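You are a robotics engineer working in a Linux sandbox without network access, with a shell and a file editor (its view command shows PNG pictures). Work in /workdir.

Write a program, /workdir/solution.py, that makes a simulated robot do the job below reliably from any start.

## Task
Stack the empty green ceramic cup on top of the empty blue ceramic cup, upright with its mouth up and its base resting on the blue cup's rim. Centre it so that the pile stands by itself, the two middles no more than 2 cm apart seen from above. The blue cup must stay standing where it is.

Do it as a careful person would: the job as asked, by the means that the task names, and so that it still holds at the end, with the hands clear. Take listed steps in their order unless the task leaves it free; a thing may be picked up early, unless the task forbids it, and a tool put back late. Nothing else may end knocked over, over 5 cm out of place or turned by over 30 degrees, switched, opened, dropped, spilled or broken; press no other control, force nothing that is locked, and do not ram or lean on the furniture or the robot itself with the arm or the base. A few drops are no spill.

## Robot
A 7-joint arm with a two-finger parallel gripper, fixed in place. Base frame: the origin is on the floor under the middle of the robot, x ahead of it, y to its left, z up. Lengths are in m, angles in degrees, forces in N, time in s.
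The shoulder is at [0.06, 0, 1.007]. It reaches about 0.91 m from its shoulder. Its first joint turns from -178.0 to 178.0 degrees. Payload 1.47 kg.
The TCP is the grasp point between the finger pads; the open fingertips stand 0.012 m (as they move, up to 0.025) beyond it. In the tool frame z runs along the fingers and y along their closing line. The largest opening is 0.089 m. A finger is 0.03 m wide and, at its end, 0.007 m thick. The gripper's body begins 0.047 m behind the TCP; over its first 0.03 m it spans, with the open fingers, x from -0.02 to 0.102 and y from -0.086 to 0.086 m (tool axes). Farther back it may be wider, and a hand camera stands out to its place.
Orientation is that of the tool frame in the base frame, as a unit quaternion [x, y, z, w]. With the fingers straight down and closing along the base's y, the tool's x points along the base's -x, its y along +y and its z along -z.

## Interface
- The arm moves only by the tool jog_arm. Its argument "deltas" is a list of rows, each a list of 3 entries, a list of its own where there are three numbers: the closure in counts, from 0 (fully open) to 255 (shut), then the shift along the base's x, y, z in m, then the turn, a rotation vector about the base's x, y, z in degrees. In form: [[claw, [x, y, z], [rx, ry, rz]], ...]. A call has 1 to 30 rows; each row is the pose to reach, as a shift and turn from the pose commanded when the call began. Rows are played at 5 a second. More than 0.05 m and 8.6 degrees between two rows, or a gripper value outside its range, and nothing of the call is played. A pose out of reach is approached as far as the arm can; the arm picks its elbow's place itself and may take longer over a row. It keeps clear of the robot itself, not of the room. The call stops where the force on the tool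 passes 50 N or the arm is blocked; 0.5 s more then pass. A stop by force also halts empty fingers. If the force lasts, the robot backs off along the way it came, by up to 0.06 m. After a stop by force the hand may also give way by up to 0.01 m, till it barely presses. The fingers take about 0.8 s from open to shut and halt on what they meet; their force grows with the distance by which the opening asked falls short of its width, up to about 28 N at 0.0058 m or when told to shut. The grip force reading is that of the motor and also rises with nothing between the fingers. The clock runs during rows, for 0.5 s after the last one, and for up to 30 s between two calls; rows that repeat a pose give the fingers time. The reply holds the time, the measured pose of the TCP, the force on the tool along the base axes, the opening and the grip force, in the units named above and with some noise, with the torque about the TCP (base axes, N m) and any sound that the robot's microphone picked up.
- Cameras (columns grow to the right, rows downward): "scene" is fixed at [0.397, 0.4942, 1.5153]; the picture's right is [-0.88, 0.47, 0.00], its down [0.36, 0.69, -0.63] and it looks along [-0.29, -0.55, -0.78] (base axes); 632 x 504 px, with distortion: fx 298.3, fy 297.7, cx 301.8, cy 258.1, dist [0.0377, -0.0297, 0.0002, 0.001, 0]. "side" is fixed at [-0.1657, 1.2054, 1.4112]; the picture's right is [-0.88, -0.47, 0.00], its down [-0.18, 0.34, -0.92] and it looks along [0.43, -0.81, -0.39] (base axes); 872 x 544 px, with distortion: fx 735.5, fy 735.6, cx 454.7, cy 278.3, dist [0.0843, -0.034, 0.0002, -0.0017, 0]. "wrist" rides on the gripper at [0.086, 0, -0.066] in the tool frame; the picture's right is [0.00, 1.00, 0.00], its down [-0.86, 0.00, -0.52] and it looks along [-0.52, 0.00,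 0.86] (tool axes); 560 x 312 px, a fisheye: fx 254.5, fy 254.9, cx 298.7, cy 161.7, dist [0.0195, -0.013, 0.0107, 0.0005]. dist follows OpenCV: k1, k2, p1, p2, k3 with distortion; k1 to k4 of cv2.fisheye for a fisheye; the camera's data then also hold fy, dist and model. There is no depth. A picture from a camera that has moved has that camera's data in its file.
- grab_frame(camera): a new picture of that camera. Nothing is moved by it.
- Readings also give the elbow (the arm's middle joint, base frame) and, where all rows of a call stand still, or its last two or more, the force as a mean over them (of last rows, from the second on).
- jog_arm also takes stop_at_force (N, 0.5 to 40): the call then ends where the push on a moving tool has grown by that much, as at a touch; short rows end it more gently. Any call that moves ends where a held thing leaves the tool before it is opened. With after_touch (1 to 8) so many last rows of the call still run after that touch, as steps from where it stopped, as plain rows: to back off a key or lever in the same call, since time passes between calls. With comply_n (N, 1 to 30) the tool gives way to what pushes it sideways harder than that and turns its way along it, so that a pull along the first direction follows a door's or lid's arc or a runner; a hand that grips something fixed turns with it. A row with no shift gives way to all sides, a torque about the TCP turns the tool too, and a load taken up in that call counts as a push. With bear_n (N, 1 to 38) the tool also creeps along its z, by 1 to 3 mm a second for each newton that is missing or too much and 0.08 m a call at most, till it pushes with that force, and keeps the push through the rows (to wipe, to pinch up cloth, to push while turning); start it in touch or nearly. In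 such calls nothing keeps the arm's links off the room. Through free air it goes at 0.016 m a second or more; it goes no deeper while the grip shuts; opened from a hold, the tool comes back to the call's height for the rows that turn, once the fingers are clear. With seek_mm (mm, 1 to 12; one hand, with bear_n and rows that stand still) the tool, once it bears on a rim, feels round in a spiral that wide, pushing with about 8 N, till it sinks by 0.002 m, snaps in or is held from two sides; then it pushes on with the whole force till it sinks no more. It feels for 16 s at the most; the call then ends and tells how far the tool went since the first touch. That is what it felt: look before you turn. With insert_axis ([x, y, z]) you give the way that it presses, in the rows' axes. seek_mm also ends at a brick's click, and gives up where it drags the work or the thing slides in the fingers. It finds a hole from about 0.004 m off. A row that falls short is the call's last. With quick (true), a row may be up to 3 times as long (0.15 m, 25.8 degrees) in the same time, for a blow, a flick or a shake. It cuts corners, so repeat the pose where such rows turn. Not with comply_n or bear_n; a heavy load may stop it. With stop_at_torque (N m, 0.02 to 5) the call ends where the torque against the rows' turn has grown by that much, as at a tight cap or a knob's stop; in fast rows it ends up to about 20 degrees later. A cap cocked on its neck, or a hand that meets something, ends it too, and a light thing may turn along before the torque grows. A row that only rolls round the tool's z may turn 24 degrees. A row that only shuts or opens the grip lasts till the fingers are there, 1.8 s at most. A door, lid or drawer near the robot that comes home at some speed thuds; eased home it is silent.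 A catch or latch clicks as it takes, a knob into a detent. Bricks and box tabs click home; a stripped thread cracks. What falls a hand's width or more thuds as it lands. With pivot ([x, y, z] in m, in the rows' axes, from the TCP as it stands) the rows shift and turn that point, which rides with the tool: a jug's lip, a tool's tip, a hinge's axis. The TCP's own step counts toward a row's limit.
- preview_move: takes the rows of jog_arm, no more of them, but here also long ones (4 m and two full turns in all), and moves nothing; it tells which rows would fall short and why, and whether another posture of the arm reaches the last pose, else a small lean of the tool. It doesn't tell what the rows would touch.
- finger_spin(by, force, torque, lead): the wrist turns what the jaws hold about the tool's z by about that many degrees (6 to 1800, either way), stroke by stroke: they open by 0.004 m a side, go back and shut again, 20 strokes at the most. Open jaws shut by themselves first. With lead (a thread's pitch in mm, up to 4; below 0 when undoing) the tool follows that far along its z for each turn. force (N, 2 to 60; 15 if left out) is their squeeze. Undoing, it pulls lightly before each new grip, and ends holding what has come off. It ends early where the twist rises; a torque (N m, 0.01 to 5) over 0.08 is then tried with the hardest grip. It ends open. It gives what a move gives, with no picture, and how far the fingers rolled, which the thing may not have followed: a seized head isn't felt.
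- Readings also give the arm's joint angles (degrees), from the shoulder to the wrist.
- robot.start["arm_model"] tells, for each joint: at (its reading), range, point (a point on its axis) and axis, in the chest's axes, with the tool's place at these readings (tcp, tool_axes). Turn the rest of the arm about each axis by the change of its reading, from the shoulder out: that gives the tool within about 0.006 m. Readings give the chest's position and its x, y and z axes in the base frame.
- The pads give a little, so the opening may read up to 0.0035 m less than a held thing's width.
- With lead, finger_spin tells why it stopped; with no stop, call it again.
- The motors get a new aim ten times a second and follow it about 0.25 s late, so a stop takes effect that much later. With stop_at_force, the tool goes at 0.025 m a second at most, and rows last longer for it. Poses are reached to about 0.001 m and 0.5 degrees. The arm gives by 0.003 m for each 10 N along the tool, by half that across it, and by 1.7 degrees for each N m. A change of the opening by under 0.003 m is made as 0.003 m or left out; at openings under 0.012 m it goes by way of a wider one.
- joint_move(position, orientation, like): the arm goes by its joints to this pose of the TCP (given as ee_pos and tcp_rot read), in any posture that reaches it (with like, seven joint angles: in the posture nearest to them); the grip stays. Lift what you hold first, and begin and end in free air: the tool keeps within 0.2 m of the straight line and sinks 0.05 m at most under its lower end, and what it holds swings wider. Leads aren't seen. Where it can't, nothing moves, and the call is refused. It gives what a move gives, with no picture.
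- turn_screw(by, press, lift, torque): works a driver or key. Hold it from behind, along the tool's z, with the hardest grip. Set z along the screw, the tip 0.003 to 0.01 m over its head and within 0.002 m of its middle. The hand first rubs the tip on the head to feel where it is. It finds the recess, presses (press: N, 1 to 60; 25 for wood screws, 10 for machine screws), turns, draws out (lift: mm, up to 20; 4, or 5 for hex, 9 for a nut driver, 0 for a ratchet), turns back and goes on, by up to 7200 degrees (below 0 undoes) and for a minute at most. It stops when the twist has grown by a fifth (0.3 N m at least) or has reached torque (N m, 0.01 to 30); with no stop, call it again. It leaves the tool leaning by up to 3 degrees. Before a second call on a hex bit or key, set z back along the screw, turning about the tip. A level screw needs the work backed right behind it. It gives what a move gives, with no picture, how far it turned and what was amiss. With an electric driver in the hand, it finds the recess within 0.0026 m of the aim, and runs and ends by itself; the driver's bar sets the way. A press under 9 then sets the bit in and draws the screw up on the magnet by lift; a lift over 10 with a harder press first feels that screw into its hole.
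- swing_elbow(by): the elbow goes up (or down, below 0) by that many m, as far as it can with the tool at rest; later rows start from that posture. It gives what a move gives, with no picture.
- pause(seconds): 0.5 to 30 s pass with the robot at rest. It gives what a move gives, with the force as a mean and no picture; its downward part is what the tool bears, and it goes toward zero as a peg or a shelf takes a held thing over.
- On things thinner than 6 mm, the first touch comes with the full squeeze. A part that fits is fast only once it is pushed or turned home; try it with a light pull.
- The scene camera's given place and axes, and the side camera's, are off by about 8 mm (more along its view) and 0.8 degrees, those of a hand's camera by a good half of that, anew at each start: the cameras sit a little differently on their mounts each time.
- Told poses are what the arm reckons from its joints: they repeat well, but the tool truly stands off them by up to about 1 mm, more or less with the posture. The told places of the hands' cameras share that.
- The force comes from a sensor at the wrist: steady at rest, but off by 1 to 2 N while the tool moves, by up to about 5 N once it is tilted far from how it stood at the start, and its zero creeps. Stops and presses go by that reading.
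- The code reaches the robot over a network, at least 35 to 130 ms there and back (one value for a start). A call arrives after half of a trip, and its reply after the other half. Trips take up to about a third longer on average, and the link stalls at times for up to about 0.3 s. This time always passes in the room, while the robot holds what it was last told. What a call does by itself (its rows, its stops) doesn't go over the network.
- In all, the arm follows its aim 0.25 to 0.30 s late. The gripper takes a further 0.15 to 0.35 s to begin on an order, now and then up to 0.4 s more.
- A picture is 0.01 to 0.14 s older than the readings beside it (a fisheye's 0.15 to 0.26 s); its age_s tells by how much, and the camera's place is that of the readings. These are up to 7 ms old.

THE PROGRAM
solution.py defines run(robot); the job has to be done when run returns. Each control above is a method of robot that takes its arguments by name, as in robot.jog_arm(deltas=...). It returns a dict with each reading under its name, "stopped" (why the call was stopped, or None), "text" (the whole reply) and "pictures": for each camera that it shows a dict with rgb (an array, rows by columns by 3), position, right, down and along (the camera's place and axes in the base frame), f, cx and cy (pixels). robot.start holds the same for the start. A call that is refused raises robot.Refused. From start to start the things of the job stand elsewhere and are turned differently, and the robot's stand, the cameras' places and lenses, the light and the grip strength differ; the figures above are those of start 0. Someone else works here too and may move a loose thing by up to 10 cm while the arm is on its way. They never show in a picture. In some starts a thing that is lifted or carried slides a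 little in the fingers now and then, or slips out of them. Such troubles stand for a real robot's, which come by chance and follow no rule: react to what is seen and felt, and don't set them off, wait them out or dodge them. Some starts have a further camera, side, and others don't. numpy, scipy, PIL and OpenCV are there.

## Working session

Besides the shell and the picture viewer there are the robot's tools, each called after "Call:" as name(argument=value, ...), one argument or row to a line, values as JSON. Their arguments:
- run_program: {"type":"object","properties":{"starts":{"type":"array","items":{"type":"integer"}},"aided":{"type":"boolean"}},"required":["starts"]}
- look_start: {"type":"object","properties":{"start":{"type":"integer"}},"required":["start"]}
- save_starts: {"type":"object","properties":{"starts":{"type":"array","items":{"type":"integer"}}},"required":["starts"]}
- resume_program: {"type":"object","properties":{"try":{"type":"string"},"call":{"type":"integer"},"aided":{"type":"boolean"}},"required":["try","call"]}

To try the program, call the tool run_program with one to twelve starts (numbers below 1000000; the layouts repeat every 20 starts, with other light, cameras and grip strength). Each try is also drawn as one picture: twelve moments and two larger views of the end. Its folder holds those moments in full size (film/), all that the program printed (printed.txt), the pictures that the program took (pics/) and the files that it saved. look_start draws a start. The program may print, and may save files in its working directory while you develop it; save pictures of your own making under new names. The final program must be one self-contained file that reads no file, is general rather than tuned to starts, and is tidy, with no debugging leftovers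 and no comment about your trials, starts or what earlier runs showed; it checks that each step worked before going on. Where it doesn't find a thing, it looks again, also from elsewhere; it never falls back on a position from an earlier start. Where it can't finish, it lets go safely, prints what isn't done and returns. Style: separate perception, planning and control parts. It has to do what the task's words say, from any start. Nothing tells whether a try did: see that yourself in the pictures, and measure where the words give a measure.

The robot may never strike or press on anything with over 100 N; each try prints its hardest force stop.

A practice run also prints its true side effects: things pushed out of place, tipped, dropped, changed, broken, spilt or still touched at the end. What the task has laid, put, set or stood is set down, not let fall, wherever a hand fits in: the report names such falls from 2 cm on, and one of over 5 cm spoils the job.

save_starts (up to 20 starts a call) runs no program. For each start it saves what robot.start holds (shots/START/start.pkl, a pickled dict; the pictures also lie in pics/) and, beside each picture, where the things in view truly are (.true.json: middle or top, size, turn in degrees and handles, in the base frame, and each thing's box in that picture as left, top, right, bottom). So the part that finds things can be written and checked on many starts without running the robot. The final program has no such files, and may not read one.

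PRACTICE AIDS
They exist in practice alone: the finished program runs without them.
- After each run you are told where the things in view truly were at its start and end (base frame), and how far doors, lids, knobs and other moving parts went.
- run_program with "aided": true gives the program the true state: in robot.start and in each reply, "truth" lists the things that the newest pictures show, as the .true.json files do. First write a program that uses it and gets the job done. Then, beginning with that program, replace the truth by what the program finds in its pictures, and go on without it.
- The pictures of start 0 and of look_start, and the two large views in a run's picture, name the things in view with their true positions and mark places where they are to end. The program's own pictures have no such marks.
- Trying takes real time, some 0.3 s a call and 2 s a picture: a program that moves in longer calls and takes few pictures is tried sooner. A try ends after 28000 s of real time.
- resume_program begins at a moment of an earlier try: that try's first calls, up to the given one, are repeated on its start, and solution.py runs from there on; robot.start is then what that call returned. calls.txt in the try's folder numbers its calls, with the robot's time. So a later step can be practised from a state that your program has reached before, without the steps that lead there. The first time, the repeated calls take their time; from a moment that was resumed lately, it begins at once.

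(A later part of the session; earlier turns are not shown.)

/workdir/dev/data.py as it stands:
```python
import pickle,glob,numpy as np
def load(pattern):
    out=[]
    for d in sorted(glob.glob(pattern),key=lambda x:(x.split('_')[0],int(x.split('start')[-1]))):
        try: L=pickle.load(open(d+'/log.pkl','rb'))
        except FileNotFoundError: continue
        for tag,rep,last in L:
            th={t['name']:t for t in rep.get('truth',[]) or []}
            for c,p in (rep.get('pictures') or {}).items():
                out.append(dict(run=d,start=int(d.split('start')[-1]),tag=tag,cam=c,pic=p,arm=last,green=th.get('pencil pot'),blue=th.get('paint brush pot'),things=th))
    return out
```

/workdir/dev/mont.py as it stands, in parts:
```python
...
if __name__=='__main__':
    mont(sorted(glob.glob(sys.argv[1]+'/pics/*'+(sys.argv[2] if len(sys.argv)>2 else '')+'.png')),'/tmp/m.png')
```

```bash
cd /workdir; cat > dev/percep.py <<'E'
import copy
from dataclasses import dataclass

import cv2
import numpy as np
from scipy import ndimage
from scipy.optimize import least_squares
from scipy.spatial.transform import Rotation

UP = np.array([0.0, 0.0, 1.0])
SHOULDER = np.array([0.06, 0.0, 1.007])
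CUP_RADIUS = 0.027
CUP_HEIGHT = 0.085
NOMINAL_TABLE = 0.76
# Circles seen from above a cup, as (radius, depth below the mouth): outer rim, lip, inner floor.
CIRCLES = np.array([[CUP_RADIUS, 0.0015], [0.0235, 0.001], [0.023, 0.078]])
OUTER, LIP, FLOOR = range(3)


def unit(v):
    return v / np.maximum(np.linalg.norm(v, axis=-1, keepdims=True), 1e-12)


@dataclass
class Cup:
    """Pose of a cup: the middle of its mouth and the unit axis from its base to its mouth."""
    mouth: np.ndarray
    axis: np.ndarray

    @property
    def base(self):
        return self.mouth - CUP_HEIGHT * self.axis

    @property
    def lean(self):
        return np.degrees(np.arccos(np.clip(self.axis[2], -1, 1)))


class View:
    """A picture, balanced to the white of the room, with the model of its camera."""

    def __init__(self, picture):
        self.position = np.array(picture["position"], float)
        self.axes = np.array([picture[key] for key in ("right", "down", "along")], float)
        self.focal = np.array([picture["f"], picture.get("fy", picture["f"])])
        self.centre = np.array([picture["cx"], picture["cy"]])
        self.dist = np.r_[picture.get("dist", []), np.zeros(5)][:5]
        self.fisheye = picture.get("model") == "fisheye"
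        rgb = np.asarray(picture["rgb"], np.float32)
        sample = rgb[::4, ::4].reshape(-1, 3)
        level = sample.mean(axis=1)
        bright = (level >= np.percentile(level[level < 250], 45)) & (level < 250)
        self.rgb = cv2.GaussianBlur(rgb, (0, 0), 0.8) / np.median(sample[bright], axis=0)
        self.shade = np.log(self.rgb.mean(axis=2) + 0.15)

    def mounted(self, mount):
        """The same picture with the camera shifted by mount[:3] and turned by mount[3:]."""
        view = copy.copy(self)
        view.position = self.position + mount[:3] @ self.axes
        view.axes = Rotation.from_rotvec(mount[3:]).as_matrix().T @ self.axes
        return view

    def project(self, points):
        """Pixels of points in the base frame; far outside the picture where not in view."""
        local = (points - self.position) @ self.axes.T
        xy, depth, k = local[..., :2], local[..., 2:], self.dist
        off = np.linalg.norm(xy, axis=-1, keepdims=True) + 1e-12
        angle = np.arctan2(off, depth)
        if self.fisheye:
            a2 = angle ** 2
            plane = xy / off * angle * (1 + a2 * (k[0] + a2 * (k[1] + a2 * (k[2] + a2 * k[3]))))
        else:
            plane = xy / np.maximum(depth, 1e-3)
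            r2 = (plane ** 2).sum(axis=-1, keepdims=True)
            plane = plane * (1 + r2 * (k[0] + r2 * (k[1] + r2 * k[4])))
        return np.where(angle < (1.3 if self.fisheye else 1.0), plane * self.focal + self.centre, -1e3)

    def shows(self, pixels, margin=1):
        size = np.array(self.shade.shape[::-1])
        return ((pixels >= margin) & (pixels <= size - 1 - margin)).all(axis=-1)

    @staticmethod
    def sample(image, pixels):
        return ndimage.map_coordinates(image, [pixels[..., 1], pixels[..., 0]], order=1, mode="nearest")

    def glaze(self, colour):
        """Per pixel, from 0 to 1, how much it looks like the glaze of the green or the blue cup."""
        r, g, b = self.rgb.transpose(2, 0, 1)
        if colour == "green":
            hue = ramp((g - np.maximum(r, b)) / (g + 0.05), 0.03, 0.12) * ramp(b / (g + 0.02), 0.2, 0.35)
            return hue * ramp((b - r) / (g + 0.05), 0.25, 0.15) * ramp(g, 1.1, 0.9)
        hue = ramp((b - r) / (b + 0.05), 0.15, 0.35) * ramp((b - g) / (b + 0.05), 0.05, 0.14)
        return hue * ramp(b, 0.85, 0.65)


def ramp(x, zero, one):
    return np.clip((x - zero) / (one - zero), 0, 1)


def spokes(axis, count):
    """Unit vectors spread evenly round an axis (or round each of several)."""
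    first = unit(np.cross(axis, [0.6, 0.8, 0.0] if np.abs(axis[..., 2]).min() > 0.3 else UP))
    second = np.cross(axis, first)
    turn = np.linspace(0, 2 * np.pi, count, endpoint=False)[:, None]
    return first[..., None, :] * np.cos(turn) + second[..., None, :] * np.sin(turn)


def circle_points(mouth, axis, count, grow=0.0):
    """Points on the circles of one cup or several, indexed [..., circle, point, xyz]."""
    radius, depth = CIRCLES.T[:, :, None, None]
    return (mouth[..., None, None, :] - depth * axis[..., None, None, :]
            + (radius + grow) * spokes(axis, count)[..., None, :, :])


def outline(view, mouth, axis, count):
    """Pixels of the circles, their outward normals in the picture, and which of them are visible."""
    points = circle_points(mouth, axis, count)
    pixels = view.project(points)
    tangent = np.roll(pixels, 1, axis=-2) - np.roll(pixels, -1, axis=-2)
    normals = unit(np.stack([-tangent[..., 1], tangent[..., 0]], axis=-1))
    visible = view.shows(pixels, 3)
    floor = points[..., FLOOR, :, :] - mouth[..., None, :]
    eye = (view.position - mouth)[..., None, :]
    above = (eye * axis[..., None, :]).sum(axis=-1, keepdims=True)
    through_mouth = floor + (eye - floor) * CIRCLES[FLOOR, 1] / (CIRCLES[FLOOR, 1] + np.abs(above))
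    visible[..., FLOOR, :] &= np.linalg.norm(through_mouth, axis=-1) < CIRCLES[LIP, 0] - 0.001
    return pixels, normals, visible


class Edges:
    """The edges that a picture shows near the circles of a supposed cup."""
    COUNT = 72

    def __init__(self, view, cup, reach):
        pixels, normals, visible = outline(view, cup.mouth, cup.axis, self.COUNT)
        steps = np.arange(-reach, reach + 0.01, 0.25)
        line = pixels[..., None, :] + steps[:, None] * normals[..., None, :]
        half = 0.75 * normals[..., None, :]
        rise = view.sample(view.shade, line + half) - view.sample(view.shade, line - half)
        rise[OUTER] = np.maximum(rise[OUTER], -0.5 * rise[OUTER])
        peaks = np.zeros_like(rise)
        inner = rise[..., 1:-1]
        peaks[..., 1:-1] = inner * (inner >= rise[..., :-2]) * (inner >= rise[..., 2:])
        best = (peaks * np.exp(-0.5 * (steps / reach) ** 2)).argmax(axis=-1)
        strength = np.take_along_axis(peaks, best[..., None], axis=-1)[..., 0]
        self.visible, self.normals = visible, normals
        self.pixels = pixels + steps[best][..., None] * normals
        self.weight = visible * ramp(strength, 0.02, 0.12)

    def misfit(self, view, cup):
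        """How far, in pixels, the circles of this cup lie from the edges."""
        pixels = view.project(circle_points(cup.mouth, cup.axis, self.COUNT))
        return ((pixels - self.pixels) * self.normals).sum(axis=-1)

    def residuals(self, view, cup):
        return (self.weight * self.misfit(view, cup))[self.visible]

    def support(self, view, cup):
        """The share of the visible circles that lies on an edge."""
        on_edge = (np.abs(self.misfit(view, cup)) < 1.0) & (self.weight > 0.15)
        return on_edge.sum() / max(self.visible.sum(), self.COUNT)


def fit_cup(view, cup, free_axis=False):
    """Pull a supposed cup onto the edges in the picture; gives the cup and its support."""
    for reach in (4.0, 3.0, 2.0, 1.5):
        edges = Edges(view, cup, reach)
        if edges.weight.sum() < 10:
            return cup, 0.0
        across = spokes(cup.axis, 4)[:2] * free_axis

        def varied(x, cup=cup, across=across):
            return Cup(cup.mouth + 0.001 * x[:3], unit(cup.axis + 0.01 * x[3:] @ across))

        best = least_squares(lambda x: np.r_[edges.residuals(view, varied(x)), 0.1 * x], np.zeros(5),
                             loss="cauchy", f_scale=reach / 4, max_nfev=12)
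        cup = varied(best.x)
    return cup, edges.support(view, cup)


def best_match(view, mouths, axes):
    """Of many supposed cups, the one whose circles lie best on edges."""
    pixels, normals, visible = outline(view, mouths, axes, 32)
    rise = view.sample(view.shade, pixels + 1.5 * normals) - view.sample(view.shade, pixels - 1.5 * normals)
    rise[:, OUTER] = np.maximum(rise[:, OUTER], -0.5 * rise[:, OUTER])
    best = (np.tanh(rise / 0.25) * visible).sum(axis=(1, 2)).argmax()
    return Cup(mouths[best], axes[best])


def grid(*ranges):
    return np.stack(np.meshgrid(*ranges, indexing="ij"), axis=-1).reshape(-1, len(ranges))


def spot_cups(view, colour, level):
    """Places within reach where the picture shows a cup's mouth at about this level, best first."""
    glaze = view.glaze(colour)
    span = np.arange(-0.92, 0.92, 0.005)
    mouths = grid(SHOULDER[0] + span, span, [level])
    mouths = mouths[np.linalg.norm(mouths[:, :2] - SHOULDER[:2], axis=1) < 0.92]
    pixels = view.project(mouths)
    mouths = mouths[view.shows(pixels) & (view.sample(view.rgb[..., 1], pixels) < 0.6)]
    ring = spokes(UP, 16)
    inside = view.project(mouths[:, None] + 0.75 * CUP_RADIUS * ring)
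    filled = (view.sample(glaze, inside) * view.shows(inside)).mean(axis=1)
    mouths, filled = mouths[filled > 0.4], filled[filled > 0.4]
    beyond = unit(mouths[:, :2] - view.position[:2]) @ ring[:, :2].T > -0.3
    outside = view.sample(glaze, view.project(mouths[:, None] + 1.3 * CUP_RADIUS * ring))
    scores = filled - (outside * beyond).sum(axis=1) / beyond.sum(axis=1)
    spots = []
    for i in np.argsort(-scores):
        if scores[i] > 0.4 and all(np.linalg.norm(mouths[i] - spot) > 2 * CUP_RADIUS for spot, _ in spots):
            spots.append((mouths[i], scores[i]))
    return spots


def fit_standing(view, mouth):
    """Fit an upright cup round a rough place of its mouth."""
    sight = unit(mouth - view.position)
    step = np.linalg.norm(mouth - view.position) / view.focal[0] * 1.5
    span = np.arange(-5, 6) * step
    shifts = grid(span, span, np.linspace(-0.03, 0.03, 9))
    mouths = mouth + shifts[:, :2] @ spokes(sight, 4)[:2] + shifts[:, 2:] * sight
    return fit_cup(view, best_match(view, mouths, np.tile(UP, (len(mouths), 1))))
E
cat > dev/t1.py <<'E'
import sys,time; sys.path.insert(0,'/workdir/dev')
from data import *; from percep import *
from collections import defaultdict
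np.set_printoptions(precision=1,suppress=True,linewidth=200)
D=load('/workdir/runs/00[56]_*'); S=defaultdict(list); t0=time.time()
for d in D:
    if d['tag'] not in('start','over','g_high','g_yaw','g_low'): continue
    v=View(d['pic'])
    for name in('green','blue'):
        sp=spot_cups(v,name,0.845); t=d[name]
        T=np.array(t['centre'])+[0,0,.043] if t else np.array([9,9,9.])
        hit=False
        for m,sc in sp:
            c,sup=fit_standing(v,m)
            if np.linalg.norm(m-T)<0.06: hit=True; S[name,d['cam'],d['tag']].append([sc*100,sup*100,*(1000*(c.mouth-T))])
            else: print('false',d['start'],d['tag'],d['cam'],name,np.round(m*100),round(sc,2),round(sup,2))
        if not hit and t and d['tag']!='start' and (name=='green' or d['tag']=='over'): print('miss',d['start'],d['tag'],d['cam'],name,t.get('box'))
for k,v in S.items(): print(k,len(v),np.min(v,0),np.median(v,0),np.max(v,0))
print(time.time()-t0)
E
python3 dev/t1.py
```

```text
false 1 start scene green [33. 39. 84.] 0.53 0.36
false 1 start scene blue [54. 25. 84.] 0.59 0.41
false 1 start side green [31. 57. 84.] 0.4 0.0
false 1 start side blue [54. 40. 84.] 0.47 0.0
false 2 start side blue [36. 33. 84.] 0.66 0.0
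false 3 start side blue [39. 26. 84.] 0.45 0.22
false 4 start wrist green [36. 45. 84.] 0.43 0.17
false 4 start side green [44. 44. 84.] 0.66 0.11
false 4 start side green [47. 39. 84.] 0.47 0.15
false 4 start side blue [75. 20. 84.] 0.53 0.17
false 5 start scene green [45. 27. 84.] 0.58 0.31
false 5 start scene blue [57. 11. 84.] 0.43 0.31
false 5 start wrist blue [60. 21. 84.] 0.48 0.18
false 5 start side green [56. 29. 84.] 0.59 0.0
false 5 start side green [60. 25. 84.] 0.41 0.27
false 7 start side green [29. 46. 84.] 0.65 0.0
false 7 start side green [34. 44. 84.] 0.46 0.27
false 8 start scene green [36. 34. 84.] 0.6 0.23
false 8 start side blue [56. 27. 84.] 0.63 0.0
false 8 g_high wrist blue [57. 22. 84.] 0.5 0.11
false 9 start side green [39. 24. 84.] 0.61 0.0
false 9 start side green [39. 19. 84.] 0.54 0.26
false 9 start side blue [61.  1. 84.] 0.54 0.16
miss 9 over wrist green None
false 9 g_high wrist blue [60. 15. 84.] 0.41 0.14
false 10 start scene green [31. 40. 84.] 0.59 0.38
false 10 start scene green [29. 35. 84.] 0.45 0.31
false 10 start scene blue [69.  1. 84.] 0.57 0.3
false 10 start side green [45. 42. 84.] 0.67 0.2
false 10 start side green [41. 46. 84.] 0.65 0.28
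false 10 start side blue [83.  6. 84.] 0.48 0.12
false 11 start side green [41. 36. 84.] 0.61 0.09
false 11 start side green [46. 33. 84.] 0.47 0.18
false 13 start side green [36. 33. 84.] 0.62 0.19
false 13 start side green [39. 27. 84.] 0.54 0.0
false 13 start side green [14. 84. 84.] 0.41 0.53
false 13 start side blue [52. 14. 84.] 0.51 0.0
false 13 g_low wrist blue [46. 27. 84.] 0.44 0.11
false 14 start wrist blue [61. 22. 84.] 0.42 0.29
false 14 start side green [46. 28. 84.] 0.61 0.22
false 14 start side green [18. 87. 84.] 0.56 0.44
false 14 start side green [50. 24. 84.] 0.54 0.0
false 14 start side blue [70. 21. 84.] 0.62 0.19
false 15 start scene blue [61. 24. 84.] 0.44 0.23
false 15 start wrist blue [63. 19. 84.] 0.43 0.28
false 15 start side green [40. 51. 84.] 0.65 0.23
false 15 start side green [45. 47. 84.] 0.57 0.0
false 15 start side green [22. 90. 84.] 0.46 0.44
false 15 start side blue [77. 14. 84.] 0.43 0.0
false 17 start wrist green [46. 34. 84.] 0.46 0.21
false 17 start side blue [47. 24. 84.] 0.5 0.14
false 18 start side green [42. 52. 84.] 0.58 0.0
false 18 start side blue [54. 39. 84.] 0.53 0.0
false 19 start wrist blue [52. 37. 84.] 0.4 0.25
false 19 start side green [55. 34. 84.] 0.6 0.17
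false 19 start side green [54. 39. 84.] 0.41 0.11
false 19 start side blue [59. 43. 84.] 0.53 0.21
false 22 start side blue [30. 32. 84.] 0.48 0.19
false 28 start scene green [33. 36. 84.] 0.59 0.35
false 28 start scene blue [55. 10. 84.] 0.49 0.28
false 28 start wrist blue [56. 19. 84.] 0.41 0.15
false 28 start side green [42. 32. 84.] 0.54 0.17
false 28 start side blue [63. 11. 84.] 0.59 0.14
false 28 g_high wrist blue [56. 22. 84.] 0.45 0.16
false 46 start scene blue [73. 30. 84.] 0.51 0.29
false 46 start wrist green [29. 41. 84.] 0.47 0.19
false 46 start side green [34. 44. 84.] 0.6 0.26
false 46 start side green [38. 40. 84.] 0.53 0.31
false 67 start side green [27. 46. 84.] 0.66 0.11
('green', 'scene', 'start') 22 [  87.     0.   -78.  -237.9  -98.7] [99.8 21.9  0.1  1.3 23.4] [100.   52.1  46.4  35.7 143.9]
('blue', 'scene', 'start') 23 [ 60.7   0.  -68.4 -49.6 -29.6] [98.5 20.1 14.9 -8.2  7.6] [100.   47.9  54.4  34.   61.7]
('green', 'wrist', 'start') 19 [ 61.6   9.1 -25.3 -55.9 -60.9] [99.9 22.9 -4.7 -7.2  1.6] [100.   51.   39.8  55.5  32.5]
('blue', 'wrist', 'start') 16 [ 53.5  10.4 -31.7 -20.7 -40.1] [98.4 18.6 -1.2  4.9 -2.1] [100.   38.9  28.6  19.1  47.9]
('green', 'side', 'start') 30 [ 50.1   0.  -51.5 -75.8 -24. ] [99.4 19.8  5.   6.5  7.2] [100.   45.8  88.6  79.5  24.1]
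('blue', 'side', 'start') 25 [ 42.9   0.  -54.3 -66.2 -41.5] [99.9 31.2  4.7 -5.9 -5.2] [100.   48.6  69.3  57.3  24.9]
('green', 'wrist', 'over') 21 [ 48.1   0.  -34.9 -28.9 -56. ] [98.1 19.8  9.4 -7.7 13.9] [100.   49.3  30.2  32.7  40.1]
('blue', 'wrist', 'over') 22 [ 63.4   7.6 -50.8 -13.3  -5.1] [99.2 16.  -4.2  9.9 25.6] [100.   23.9  34.8  30.6  88.1]
('green', 'wrist', 'g_high') 22 [ 99.9  24.1  -9.   -4.  -43.2] [100.   33.8   0.1   1.2 -27.5] [100.   47.7  14.4   5.8  -6.8]
('blue', 'wrist', 'g_high') 8 [ 62.5  11.4 -27.8 -24.9 -25.9] [ 99.2  30.2   6.7 -10.6  -6.3] [100.   44.4  26.2  13.8  26.4]
('green', 'wrist', 'g_yaw') 22 [ 98.7  21.8 -10.7  -6.2 -39.3] [100.   33.3  -1.2   0.6 -29.8] [100.   47.2   3.7  16.9  -6.4]
('green', 'wrist', 'g_low') 22 [ 61.3  11.8 -10.4  -8.9 -30.7] [100.   39.1   0.7   1.3 -21.4] [100.   56.5  17.6  18.1  29.8]
('blue', 'wrist', 'g_low') 5 [ 50.6  21.  -24.6 -30.2 -25.5] [ 70.3  30.8  -1.  -10.7   1. ] [100.   54.3  30.   10.5  12.7]
('blue', 'wrist', 'g_yaw') 2 [ 92.5  31.7  -4.3   0.5 -16.3] [96.3 33.9 -1.1  6.4 -8.4] [100.   36.2   2.2  12.3  -0.5]
29.192363500595093
```

```bash
cd /workdir; sed -i 's/np.stack(\[-tangent\[..., 1\], tangent\[..., 0\]\], axis=-1)/np.stack([tangent[..., 1], -tangent[..., 0]], axis=-1)/' dev/percep.py
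cat > dev/t2.py <<'E'
import sys,time; sys.path.insert(0,'/workdir/dev')
from data import *; from percep import *
from collections import defaultdict
np.set_printoptions(precision=2,suppress=True,linewidth=200)
D=load('/workdir/runs/00[56]_*'); S=defaultdict(list)
# per circle: apparent radius (as tangent of angle), from top-down views at several heights
for d in D:
    name={'g_high':'green','g_yaw':'green','g_low':'green','g_pre':'green','b_near':'blue','g_at':'green'}.get(d['tag'])
    if not name or not d[name]: continue
    v=View(d['pic']); T=np.array(d[name]['centre'])+[0,0,.043]
    c,sup=fit_standing(v,T); c,sup=fit_cup(v,c,True)
    e=Edges(v,c,2.0); m=-e.misfit(v,c); dist=np.linalg.norm(c.mouth-v.position)
    if d['tag']=='g_low' and np.linalg.norm((v.position-T)[:2])>0.02: continue
    S[d['tag']].append([sup,*(1000*(c.mouth-T)),c.lean,*[np.median(m[k][e.weight[k]>0.1]) for k in range(3)],*[np.std(m[k][e.weight[k]>0.1]) for k in range(3)],*[np.mean(e.weight[k][e.visible[k]]) for k in range(3)]])
for k,v in S.items(): print(k,len(v),'\n min',np.min(v,0),'\n med',np.median(v,0),'\n max',np.max(v,0))
E
python3 dev/t2.py
```

```text
g_high 22 
 min [  0.73  -4.56  -3.25 -19.16   0.07   0.    -0.5    0.     0.35   0.23   0.13   0.61   0.64   1.  ] 
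 med [ 0.85  0.42  1.3  -1.01  0.44  0.    0.    0.    0.63  0.54  0.15  0.87  0.86  1.  ] 
 max [ 0.94  8.34  6.46 12.37  1.07  0.25  0.25  0.    0.81  0.81  0.18  0.97  0.97  1.  ]
g_yaw 22 
 min [  0.76  -6.87  -5.33 -18.85   0.1    0.    -0.25   0.     0.32   0.24   0.13   0.63   0.64   1.  ] 
 med [ 0.88 -0.88  1.08 -1.1   0.41  0.    0.    0.    0.65  0.48  0.15  0.86  0.91  1.  ] 
 max [ 0.96  3.73  8.98 11.26  0.64  0.25  0.    0.    0.82  0.71  0.18  0.94  1.    1.  ]
g_low 15 
 min [ 0.8  -4.59 -3.37 -7.62  0.06  0.   -0.25  0.    0.17  0.16  0.1   0.69  0.69  1.  ] 
 med [ 0.9   0.36  0.46  0.56  0.4   0.   -0.25  0.    0.32  0.23  0.14  0.81  0.84  1.  ] 
 max [0.95 4.08 5.76 8.51 0.75 0.25 0.   0.   0.7  0.29 0.2  0.97 0.97 1.  ]
g_pre 22 
 min [  0.52  -3.09  -4.07 -26.82   0.04  -0.25  -0.75  -0.25   0.18   0.18   0.12   0.41   0.53   0.91] 
 med [ 0.88  0.35  0.36 -1.25  0.57  0.   -0.25  0.    0.49  0.27  0.18  0.87  0.82  1.  ] 
 max [ 0.98  4.5   5.71 12.56  2.18  0.25  0.5   0.25  0.93  1.08  0.53  0.95  0.99  1.  ]
g_at 22 
 min [ 0.2  -3.98 -3.68 -9.55  0.04 -0.5  -0.62 -0.25  0.17  0.21  0.14  0.15  0.09  0.02] 
 med [0.68 0.05 0.39 2.23 0.87 0.   0.   0.   0.58 0.7  0.25 0.8  0.55 0.99] 
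 max [0.97 6.09 8.17 9.74 3.69 0.25 0.   0.25 1.01 0.93 0.93 1.   0.88 1.  ]
b_near 22 
 min [  0.69  -3.82  -3.9  -17.48   0.12  -0.25  -0.25   0.     0.32   0.24   0.12   0.63   0.62   0.94] 
 med [ 0.85  1.21  0.5  -1.36  0.33  0.    0.    0.    0.59  0.56  0.16  0.87  0.77  1.  ] 
 max [ 0.93  7.87  6.76 11.19  1.38  0.25  0.    0.25  0.92  0.7   0.29  0.97  1.    1.  ]
```

```bash
cd /workdir; cat > dev/t3.py <<'E'
import sys,time; sys.path.insert(0,'/workdir/dev')
from data import *; from percep import *
np.set_printoptions(precision=2,suppress=True,linewidth=200)
D=load('/workdir/runs/00[56]_*'); tiles=[]
for tag,name in(('g_high','green'),('g_pre','green'),('g_at','green'),('b_near','blue')):
  row=[]
  for d in D:
    if d['tag']!=tag or d['start'] not in(1,5,10,12,17,46): continue
    v=View(d['pic']); T=np.array(d[name]['centre'])+[0,0,.043]
    c,sup=fit_standing(v,T); c,sup=fit_cup(v,c,True)
    r=np.linspace(0.016,0.034,145); sp=spokes(c.axis,300)
    px=v.project(c.mouth-0.001*c.axis+r[:,None,None]*sp[None])
    im=np.stack([v.sample(v.rgb[...,k],px) for k in (2,1,0)],-1)*v.shows(px)[...,None]
    im=(255*np.clip(im,0,1)**0.7).astype(np.uint8); im=cv2.resize(im,(300,290))
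    for rr in CIRCLES[:2,0]: im[int((rr-0.016)/0.018*288)+1,::6]=(0,0,255)
    cv2.putText(im,f"{d['start']} {tag} dz{1000*(c.mouth-T)[2]:.0f} s{sup:.2f}",(3,15),0,0.5,(0,255,255),1); row.append(im)
  tiles.append(np.hstack(row))
cv2.imwrite('/tmp/m.png',np.vstack(tiles))
E
python3 dev/t3.py
```

```text
(no output)
```

View /tmp/m.png

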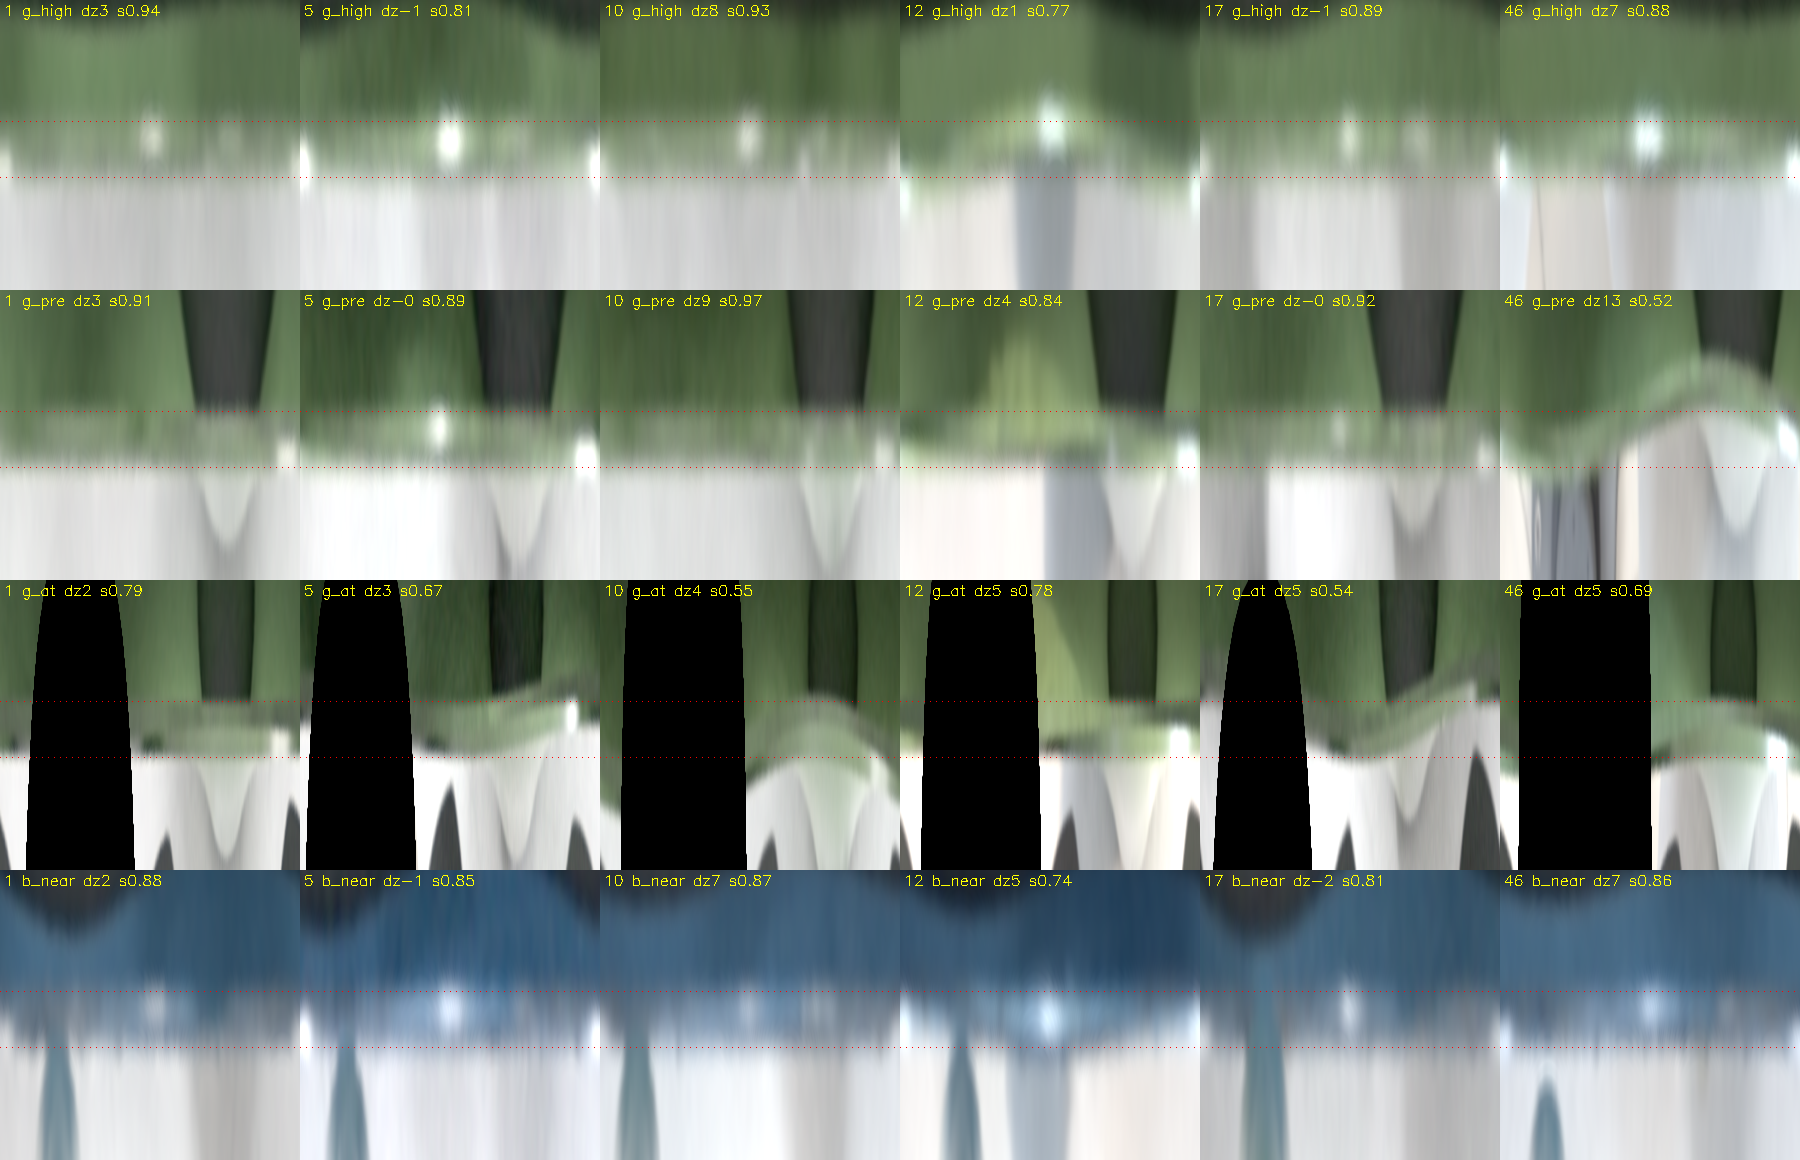

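```bash
cd /workdir; python3 - <<'E'
s=open('dev/percep.py').read()
s=s.replace("""        self.shade = np.log(self.rgb.mean(axis=2) + 0.15)
""","""        self.shade = self.rgb.mean(axis=2)
""")
s=s.replace('''class Edges:''','''def contrast(view, pixels, offset):
    """Edge strength across points of the circles; the first index picks the circle.

    Lip and floor brighten outward. The outer rim mostly does, but may also lie before something dark.
    """
    inner, outer = view.sample(view.shade, pixels - offset), view.sample(view.shade, pixels + offset)
    rise = (outer - inner) / (0.15 + (outer + inner) / 2)
    rise[OUTER] = (outer - inner)[OUTER] * 1.5
    rise[OUTER] = np.maximum(rise[OUTER], -0.5 * rise[OUTER])
    return rise


class Edges:''')
s=s.replace("""        half = 0.75 * normals[..., None, :]
        rise = view.sample(view.shade, line + half) - view.sample(view.shade, line - half)
        rise[OUTER] = np.maximum(rise[OUTER], -0.5 * rise[OUTER])
""","""        rise = contrast(view, line, 0.75 * normals[..., None, :])
""")
s=s.replace("self.weight = visible * ramp(strength, 0.02, 0.12)","self.weight = visible * ramp(strength, 0.02, 0.15) * TRUST[:, None]")
s=s.replace("OUTER, LIP, FLOOR = range(3)\n","OUTER, LIP, FLOOR = range(3)\nTRUST = np.array([1.0, 0.5, 1.0])\n")
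s=s.replace("(self.weight > 0.15)","(self.weight > 0.05)")
s=s[:s.index('def best_match')]+'''def best_match(view, mouths, axes, blur):
    """Of many supposed cups, the one whose circles lie best on edges, to within `blur` pixels."""
    pixels, normals, visible = (part.swapaxes(0, 1) for part in outline(view, mouths, axes, 32))
    evidence = np.tanh(contrast(view, pixels, blur * normals) / 0.5) * visible
    best = (TRUST @ evidence.sum(axis=2)).argmax()
    return Cup(mouths[best], axes[best])


'''+s[s.index('def grid'):s.index('def fit_standing')]+'''def fit_standing(view, mouth):
    """Fit an upright cup round a rough place of its mouth."""
    for blur, count, depth in ((4.0, 4, 0.16), (1.5, 3, 0.06)):
        distance, sight = np.linalg.norm(mouth - view.position), unit(mouth - view.position)
        span = np.arange(-count, count + 1) * blur / view.focal[0]
        shifts = distance * grid(span, span, np.linspace(-depth, depth, 9))
        mouths = mouth + shifts[:, :2] @ spokes(sight, 4)[:2] + shifts[:, 2:] * sight
        mouth = best_match(view, mouths, np.tile(UP, (len(mouths), 1)), blur).mouth
    return fit_cup(view, Cup(mouth, UP))
'''
open('dev/percep.py','w').write(s)
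E
cat > dev/t4.py <<'E'
import sys,time; sys.path.insert(0,'/workdir/dev')
from data import *; import percep; from percep import *
np.set_printoptions(precision=2,suppress=True,linewidth=200)
D=load('/workdir/runs/00[56]_*')
runs=sorted({d['run'] for d in D}); obs={}
for r in runs:
    o=[]
    for d in D:
        if d['run']!=r or d['cam']!='wrist': continue
        for name in ('green','blue'):
            if not d[name]: continue
            if not ((d['tag'] in('over','g_high','g_yaw','g_low','g_pre') and name=='green') or (name=='blue' and d['tag'] in('over','b_near')) ): continue
            v=View(d['pic']); T=np.array(d[name]['centre'])+[0,0,.043]
            sp=spot_cups(v,name,0.845)
            if not sp: continue
            c,sup=fit_standing(v,sp[0][0]); c,sup=fit_cup(v,c,True)
            if sup<0.7 or np.linalg.norm(c.mouth-T)>0.025: print('poor',d['start'],d['tag'],name,round(sup,2),(c.mouth-T)*1000); continue
            o.append((v,Edges(v,c,1.5),T,d['tag'],name))
    obs[r]=o
def fitrun(o):
    keys=sorted({tuple(x[2]) for x in o})
    def res(x):
        m=x[:6]*[1e-3,1e-3,1e-3,1e-2,1e-2,1e-2]
        return np.concatenate([e.residuals(v.mounted(m),Cup(T+1e-3*x[6+3*keys.index(tuple(T)):][:3],UP))*.3 for v,e,T,_,_ in o]+[x[:6]*.02,x[6:]*np.tile([1,1,5],len(keys))])
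    return least_squares(res,np.zeros(6+3*len(keys)),loss='cauchy',f_scale=0.3).x,keys
for it in range(4):
    fits={r:fitrun(o) for r,o in obs.items()}
    C0=percep.CIRCLES.copy(); idx=[(0,0),(1,0),(2,0),(2,1),(0,1),(1,1)]
    def res(y):
        for k,i in enumerate(idx): percep.CIRCLES[i]=C0[i]+y[k]*1e-3
        out=[]
        for r,o in obs.items():
            x,keys=fits[r]; m=(x[:6]+[0,0,y[6],0,0,0])*[1e-3,1e-3,1e-3,1e-2,1e-2,1e-2]
            out+=[e.residuals(v.mounted(m),Cup(T+1e-3*x[6+3*keys.index(tuple(T)):][:3],UP))*.3 for v,e,T,_,_ in o]
        return np.concatenate(out+[y[4:6]*20])
    y=least_squares(res,np.zeros(7),loss='cauchy',f_scale=0.3,diff_step=None).x; res(y)
    print(percep.CIRCLES.ravel()*1000,y[6])
M=np.array([f[0][:6] for f in fits.values()]); print('mount mean',M.mean(0),'std',M.std(0),'max',np.abs(M).max(0))
pickle.dump({r:f[0][:6]*[1e-3,1e-3,1e-3,1e-2,1e-2,1e-2] for r,f in fits.items()},open('/tmp/mounts.pkl','wb'))
E
python3 dev/t4.py
```

```text
poor 1 over green 0.71 [-11.64  10.15 -25.42]
poor 11 over green 0.43 [0.31 1.34 5.58]
poor 11 over blue 0.76 [ 11.73   0.61 -24.21]
poor 12 over green 0.7 [ -6.3    9.74 -25.85]
poor 12 over blue 0.68 [ -0.12 -21.49 -38.59]
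poor 13 over green 0.39 [ -0.     5.95 -24.8 ]
poor 13 over blue 0.57 [ 11.46 -19.58 -44.72]
poor 2 over green 0.78 [ -3.61  12.99 -31.71]
poor 2 over blue 0.58 [  5.36 -18.27 -42.63]
poor 3 over green 0.69 [ -0.81  10.93 -43.16]
poor 3 over blue 0.79 [ -1.4   -9.02 -39.05]
poor 3 g_low green 0.68 [ 0.24 -0.43 -7.05]
poor 5 over green 0.67 [ -4.55   6.57 -31.12]
poor 5 over blue 0.73 [ 10.89  -9.12 -30.77]
poor 7 over green 0.69 [-30.02   0.24 -43.24]
poor 8 over green 0.65 [ -6.5   15.05 -28.96]
poor 8 over blue 0.72 [ 11.42 -11.21 -27.7 ]
poor 14 over green 0.79 [-17.05   6.69 -41.19]
poor 14 over blue 0.8 [  6.69  -0.31 -33.01]
poor 18 over green 0.71 [-10.53  15.21 -35.93]
poor 18 over blue 0.73 [  5.06  -0.22 -33.56]
poor 19 over green 0.71 [ 10.01   2.11 -48.06]
poor 19 over blue 0.78 [ 15.17  11.   -38.36]
poor 22 over green 0.79 [ -8.96   9.71 -26.02]
poor 22 over blue 0.58 [ -0.86 -20.83 -33.21]
poor 28 over green 0.66 [-14.7    9.4  -20.24]
poor 28 over blue 0.69 [  6.56 -14.18 -24.02]
poor 67 over green 0.53 [ 0.19  3.24 13.08]
[26.9   1.5  23.17  1.   23.01 79.38] 0.6511407279298028
[26.84  1.5  23.12  1.   22.99 79.49] 0.22116212851421782
[26.82  1.49 23.1   1.01 22.97 79.47] 0.0906487966456492
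[26.81  1.49 23.09  1.01 22.96 79.45] 0.03406831593878089
mount mean [-0.58  1.12  1.   -0.32  0.26 -0.25] std [2.61 2.44 6.24 0.49 0.45 1.05] max [ 5.21  6.77 15.61  1.17  1.13  2.39]
```

```bash
cd /workdir; sed -i 's/^CIRCLES = .*/CIRCLES = np.array([[0.0268, 0.0015], [0.0231, 0.001], [0.023, 0.0795]])/' dev/percep.py
cat >> dev/percep.py <<'E'


def fit_held(view, expected, closing):
    """Fit the cup between the fingers: it may have slid, or swung about the closing line."""
    cup = expected
    for blur, step, swing, downward in ((4.0, 0.002, 4.0, 0.05), (1.5, 0.0007, 1.2, 0.003)):
        sideways = np.cross(closing, cup.axis)
        tries = grid(np.arange(-5, 6) * step, np.arange(-2 * step, downward, 1.5 * step),
                     np.radians(np.arange(-5, 6) * swing))
        mouths = cup.mouth + tries[:, :1] * sideways - tries[:, 1:2] * cup.axis
        axes = np.cos(tries[:, 2:]) * cup.axis + np.sin(tries[:, 2:]) * sideways
        cup = best_match(view, mouths, axes, blur)
    return fit_cup(view, cup, free_axis=True)
E
cat > dev/t5.py <<'E'
import sys,time; sys.path.insert(0,'/workdir/dev')
from data import *; from percep import *
np.set_printoptions(precision=1,suppress=True,linewidth=200)
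D=load('/workdir/runs/00[56]_*'); M=pickle.load(open('/tmp/mounts.pkl','rb')); last=None; tiles=[]
for d in D:
    if d['tag'] not in('g_at','shut','lift','b_near','b_over','b_down'): continue
    v=View(d['pic']).mounted(M[d['run']]); R=Rotation.from_quat(d['arm']['tcp_rot']); p=np.array(d['arm']['ee_pos'])
    t0=time.time(); c,sup=fit_held(v,Cup(p+0.023*UP,UP),R.apply([0,1,0])); dt=time.time()-t0
    T=np.array(d['green']['centre'])
    if d['run']!=last: print(); print(d['start'],end=' '); last=d['run']
    err=(c.mouth-0.0428*c.axis-T)*1000
    print(f"|{err[0]:.0f},{err[1]:.0f},{err[2]:.0f} t{c.lean:.1f}/{d['green']['tilt']} s{sup:.2f}",end=' ')
print(dt)
E
python3 dev/t5.py
```

```text
1 |-0,-1,-1 t0.2/0 s0.80 |0,-1,-7 t3.6/0 s0.33 |0,-0,-1 t0.5/0 s0.85 |1,-0,-9 t5.8/0 s0.31 |1,1,-12 t6.8/1 s0.25 |-15,-9,-51 t13.1/0 s0.19 
2 |0,-0,1 t0.1/0 s0.90 |-6,-13,-27 t13.3/0 s0.24 |-1,2,73 t7.4/0 s0.21 |54,-340,101 t17.6/0 s0.22 |107,-299,71 t7.1/0 s0.25 
3 |-7,-5,3 t12.4/0 s0.49 |-15,-12,-47 t14.9/0 s0.22 |-7,-6,-39 t7.7/0 s0.24 |-3,-2,-30 t11.4/0 s0.20 |-9,-3,-40 t8.2/0 s0.23 |-15,-6,-31 t14.2/0 s0.29 
4 |-5,-6,-29 t4.2/0 s0.35 |-8,-14,-49 t10.6/0 s0.30 |-7,-11,-45 t13.1/0 s0.25 |1,-1,-8 t5.2/0 s0.30 |-15,-6,-42 t13.3/0 s0.23 |-18,-7,-55 t13.6/0 s0.23 
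5 |1,0,0 t0.1/0 s0.91 |0,-0,-2 t0.3/0 s0.51 |-15,-11,-43 t14.5/0 s0.27 |-1,-1,-17 t8.0/0 s0.27 |-10,-3,-42 t8.8/0 s0.28 |-17,-5,-40 t14.4/0 s0.33 
7 |-1,0,0 t0.1/0 s0.79 |-6,-22,-43 t17.0/0 s0.19 |-4,-15,-47 t12.7/1 s0.22 |-14,-7,-35 t17.5/0 s0.22 |-21,-11,-49 t17.1/0 s0.22 |-19,-9,-40 t17.0/0 s0.26 
8 |1,0,0 t0.3/0 s0.87 |0,0,-13 t6.3/0 s0.26 |0,-1,-5 t1.0/0 s0.59 |-2,0,-25 t10.3/0 s0.23 |-10,-4,-45 t9.3/0 s0.24 |-13,-5,-31 t13.0/0 s0.30 
9 |-6,-6,-1 t10.9/0 s0.52 |-14,-15,-49 t14.6/0 s0.25 |-8,-7,-40 t8.2/0 s0.24 |-17,-2,-32 t14.2/0 s0.25 |-12,-2,-48 t9.2/0 s0.23 |-20,-3,-48 t14.6/0 s0.25 
10 |-0,-1,-2 t0.6/0 s0.58 |-0,-1,-4 t0.8/0 s0.65 |-8,-15,-16 t17.2/0 s0.29 |-5,-1,-28 t8.8/0 s0.26 |-17,-3,-50 t16.2/0 s0.19 |-21,-3,-39 t20.7/0 s0.21 
11 |0,1,0 t0.1/0 s0.89 |-1,-0,-5 t0.8/0 s0.53 |-1,-1,-7 t1.0/0 s0.53 |1,0,-0 t0.3/0 s0.89 |0,-0,-0 t0.3/0 s0.86 |-2,-1,-7 t1.4/0 s0.52 
12 |-1,0,2 t0.5/0 s0.81 |-1,-1,-2 t0.8/0 s0.45 |-9,-14,-24 t15.6/1 s0.25 |-2,0,-7 t3.3/1 s0.35 |-9,-6,-2 t13.8/0 s0.33 |-9,-6,-2 t12.8/0 s0.31 
13 |1,1,1 t0.2/0 s0.94 |1,1,-6 t3.6/0 s0.39 |0,1,-7 t4.8/0 s0.31 |1,1,-9 t5.4/0 s0.34 |0,0,-11 t4.6/0 s0.37 |1,1,-0 t0.1/0 s0.88 
14 |-1,1,-0 t0.2/0 s0.93 |-12,-13,-46 t13.8/0 s0.25 |-0,0,-1 t0.4/0 s0.74 |-1,-1,-18 t7.7/0 s0.24 |-15,-8,-42 t13.3/0 s0.22 |-9,-5,-46 t9.7/0 s0.24 
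15 |-8,-18,-49 t15.0/0 s0.19 |-6,-14,-40 t11.8/0 s0.17 |-5,-14,-29 t14.2/0 s0.25 |-12,-4,-11 t12.2/3 s0.29 |-10,-5,-35 t9.1/3 s0.26 |-14,-4,-21 t13.8/1 s0.24 
16 |-8,-17,-33 t15.7/0 s0.24 |-7,-18,-41 t15.9/0 s0.21 |0,-1,1 t1.2/1 s0.87 |-0,0,1 t1.3/1 s0.88 |-0,-1,1 t1.9/2 s0.85 |-0,-1,1 t1.8/2 s0.88 
17 |0,1,1 t0.1/0 s0.83 |0,0,-7 t3.8/0 s0.28 |-0,1,-7 t3.9/0 s0.30 |0,1,-0 t0.5/0 s0.86 |1,0,-0 t0.3/0 s0.86 |1,1,-7 t4.4/0 s0.31 
18 |-0,1,1 t0.2/0 s0.87 |-1,1,0 t0.1/0 s0.84 |-1,0,1 t0.8/1 s0.91 |178,168,631 t7.5/60 s0.12 |130,238,861 t6.3/90 s0.25 
19 |0,-0,0 t0.1/0 s0.82 |1,0,-0 t0.1/0 s0.80 |0,0,0 t0.7/1 s0.78 |1,1,1 t0.7/1 s0.75 |1,-0,0 t0.8/1 s0.77 |0,-0,-0 t0.4/0 s0.77 
22 |-4,-9,1 t15.5/0 s0.44 |-7,-17,-32 t15.6/0 s0.29 |-4,-9,-31 t9.3/0 s0.22 |-1,-0,-19 t10.1/0 s0.24 |-9,-7,1 t16.2/0 s0.31 |-14,-12,-30 t15.9/0 s0.26 
28 |1,1,5 t1.3/0 s0.65 |-1,-2,-4 t0.8/0 s0.54 |-6,-7,-22 t10.9/0 s0.31 |-8,-1,-37 t9.0/0 s0.29 |-12,-2,-50 t9.9/0 s0.28 |-17,-5,-34 t15.3/0 s0.42 
46 |-1,-2,-4 t0.8/0 s0.65 |-0,-1,-5 t0.8/0 s0.67 |-9,-19,-31 t21.8/0 s0.27 |-22,-8,-41 t22.5/0 s0.17 |-21,-8,-39 t22.0/0 s0.21 |-21,-9,-38 t22.4/0 s0.20 
67 |0,2,1 t0.2/0 s0.82 |0,3,-4 t3.3/0 s0.38 |-1,-1,-14 t8.3/1 s0.19 |0,2,-6 t4.7/0 s0.30 |0,1,-10 t6.2/1 s0.26 |-10,-4,-44 t8.5/1 s0.26 0.1038818359375
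```

```bash
cd /workdir; cat > dev/t6.py <<'E'
import sys,time; sys.path.insert(0,'/workdir/dev')
from data import *; from percep import *
D=load('/workdir/runs/00[56]_*'); rows=[[],[],[],[]]
for d in D:
    if d['tag']!='lift' or d['start'] not in(3,4,7,12,15,46): continue
    v=View(d['pic']); r,g,b=v.rgb.transpose(2,0,1)
    ims=[v.rgb[...,::-1].clip(0,1)**0.6, v.glaze('green'), ((g-(r+b)/2)/(g+0.1)*3+0.2).clip(0,1), ((g-(r+b)/2)*6+0.2).clip(0,1)]
    for k,im in enumerate(ims):
        if im.ndim==2: im=np.dstack([im]*3)
        rows[k].append(cv2.resize((im[160:,200:400]*255).astype(np.uint8),None,fx=1.5,fy=1.5))
cv2.imwrite('/tmp/m.png',np.vstack([np.hstack(r) for r in rows]))
E
python3 dev/t6.py
```

```text
(no output)
```

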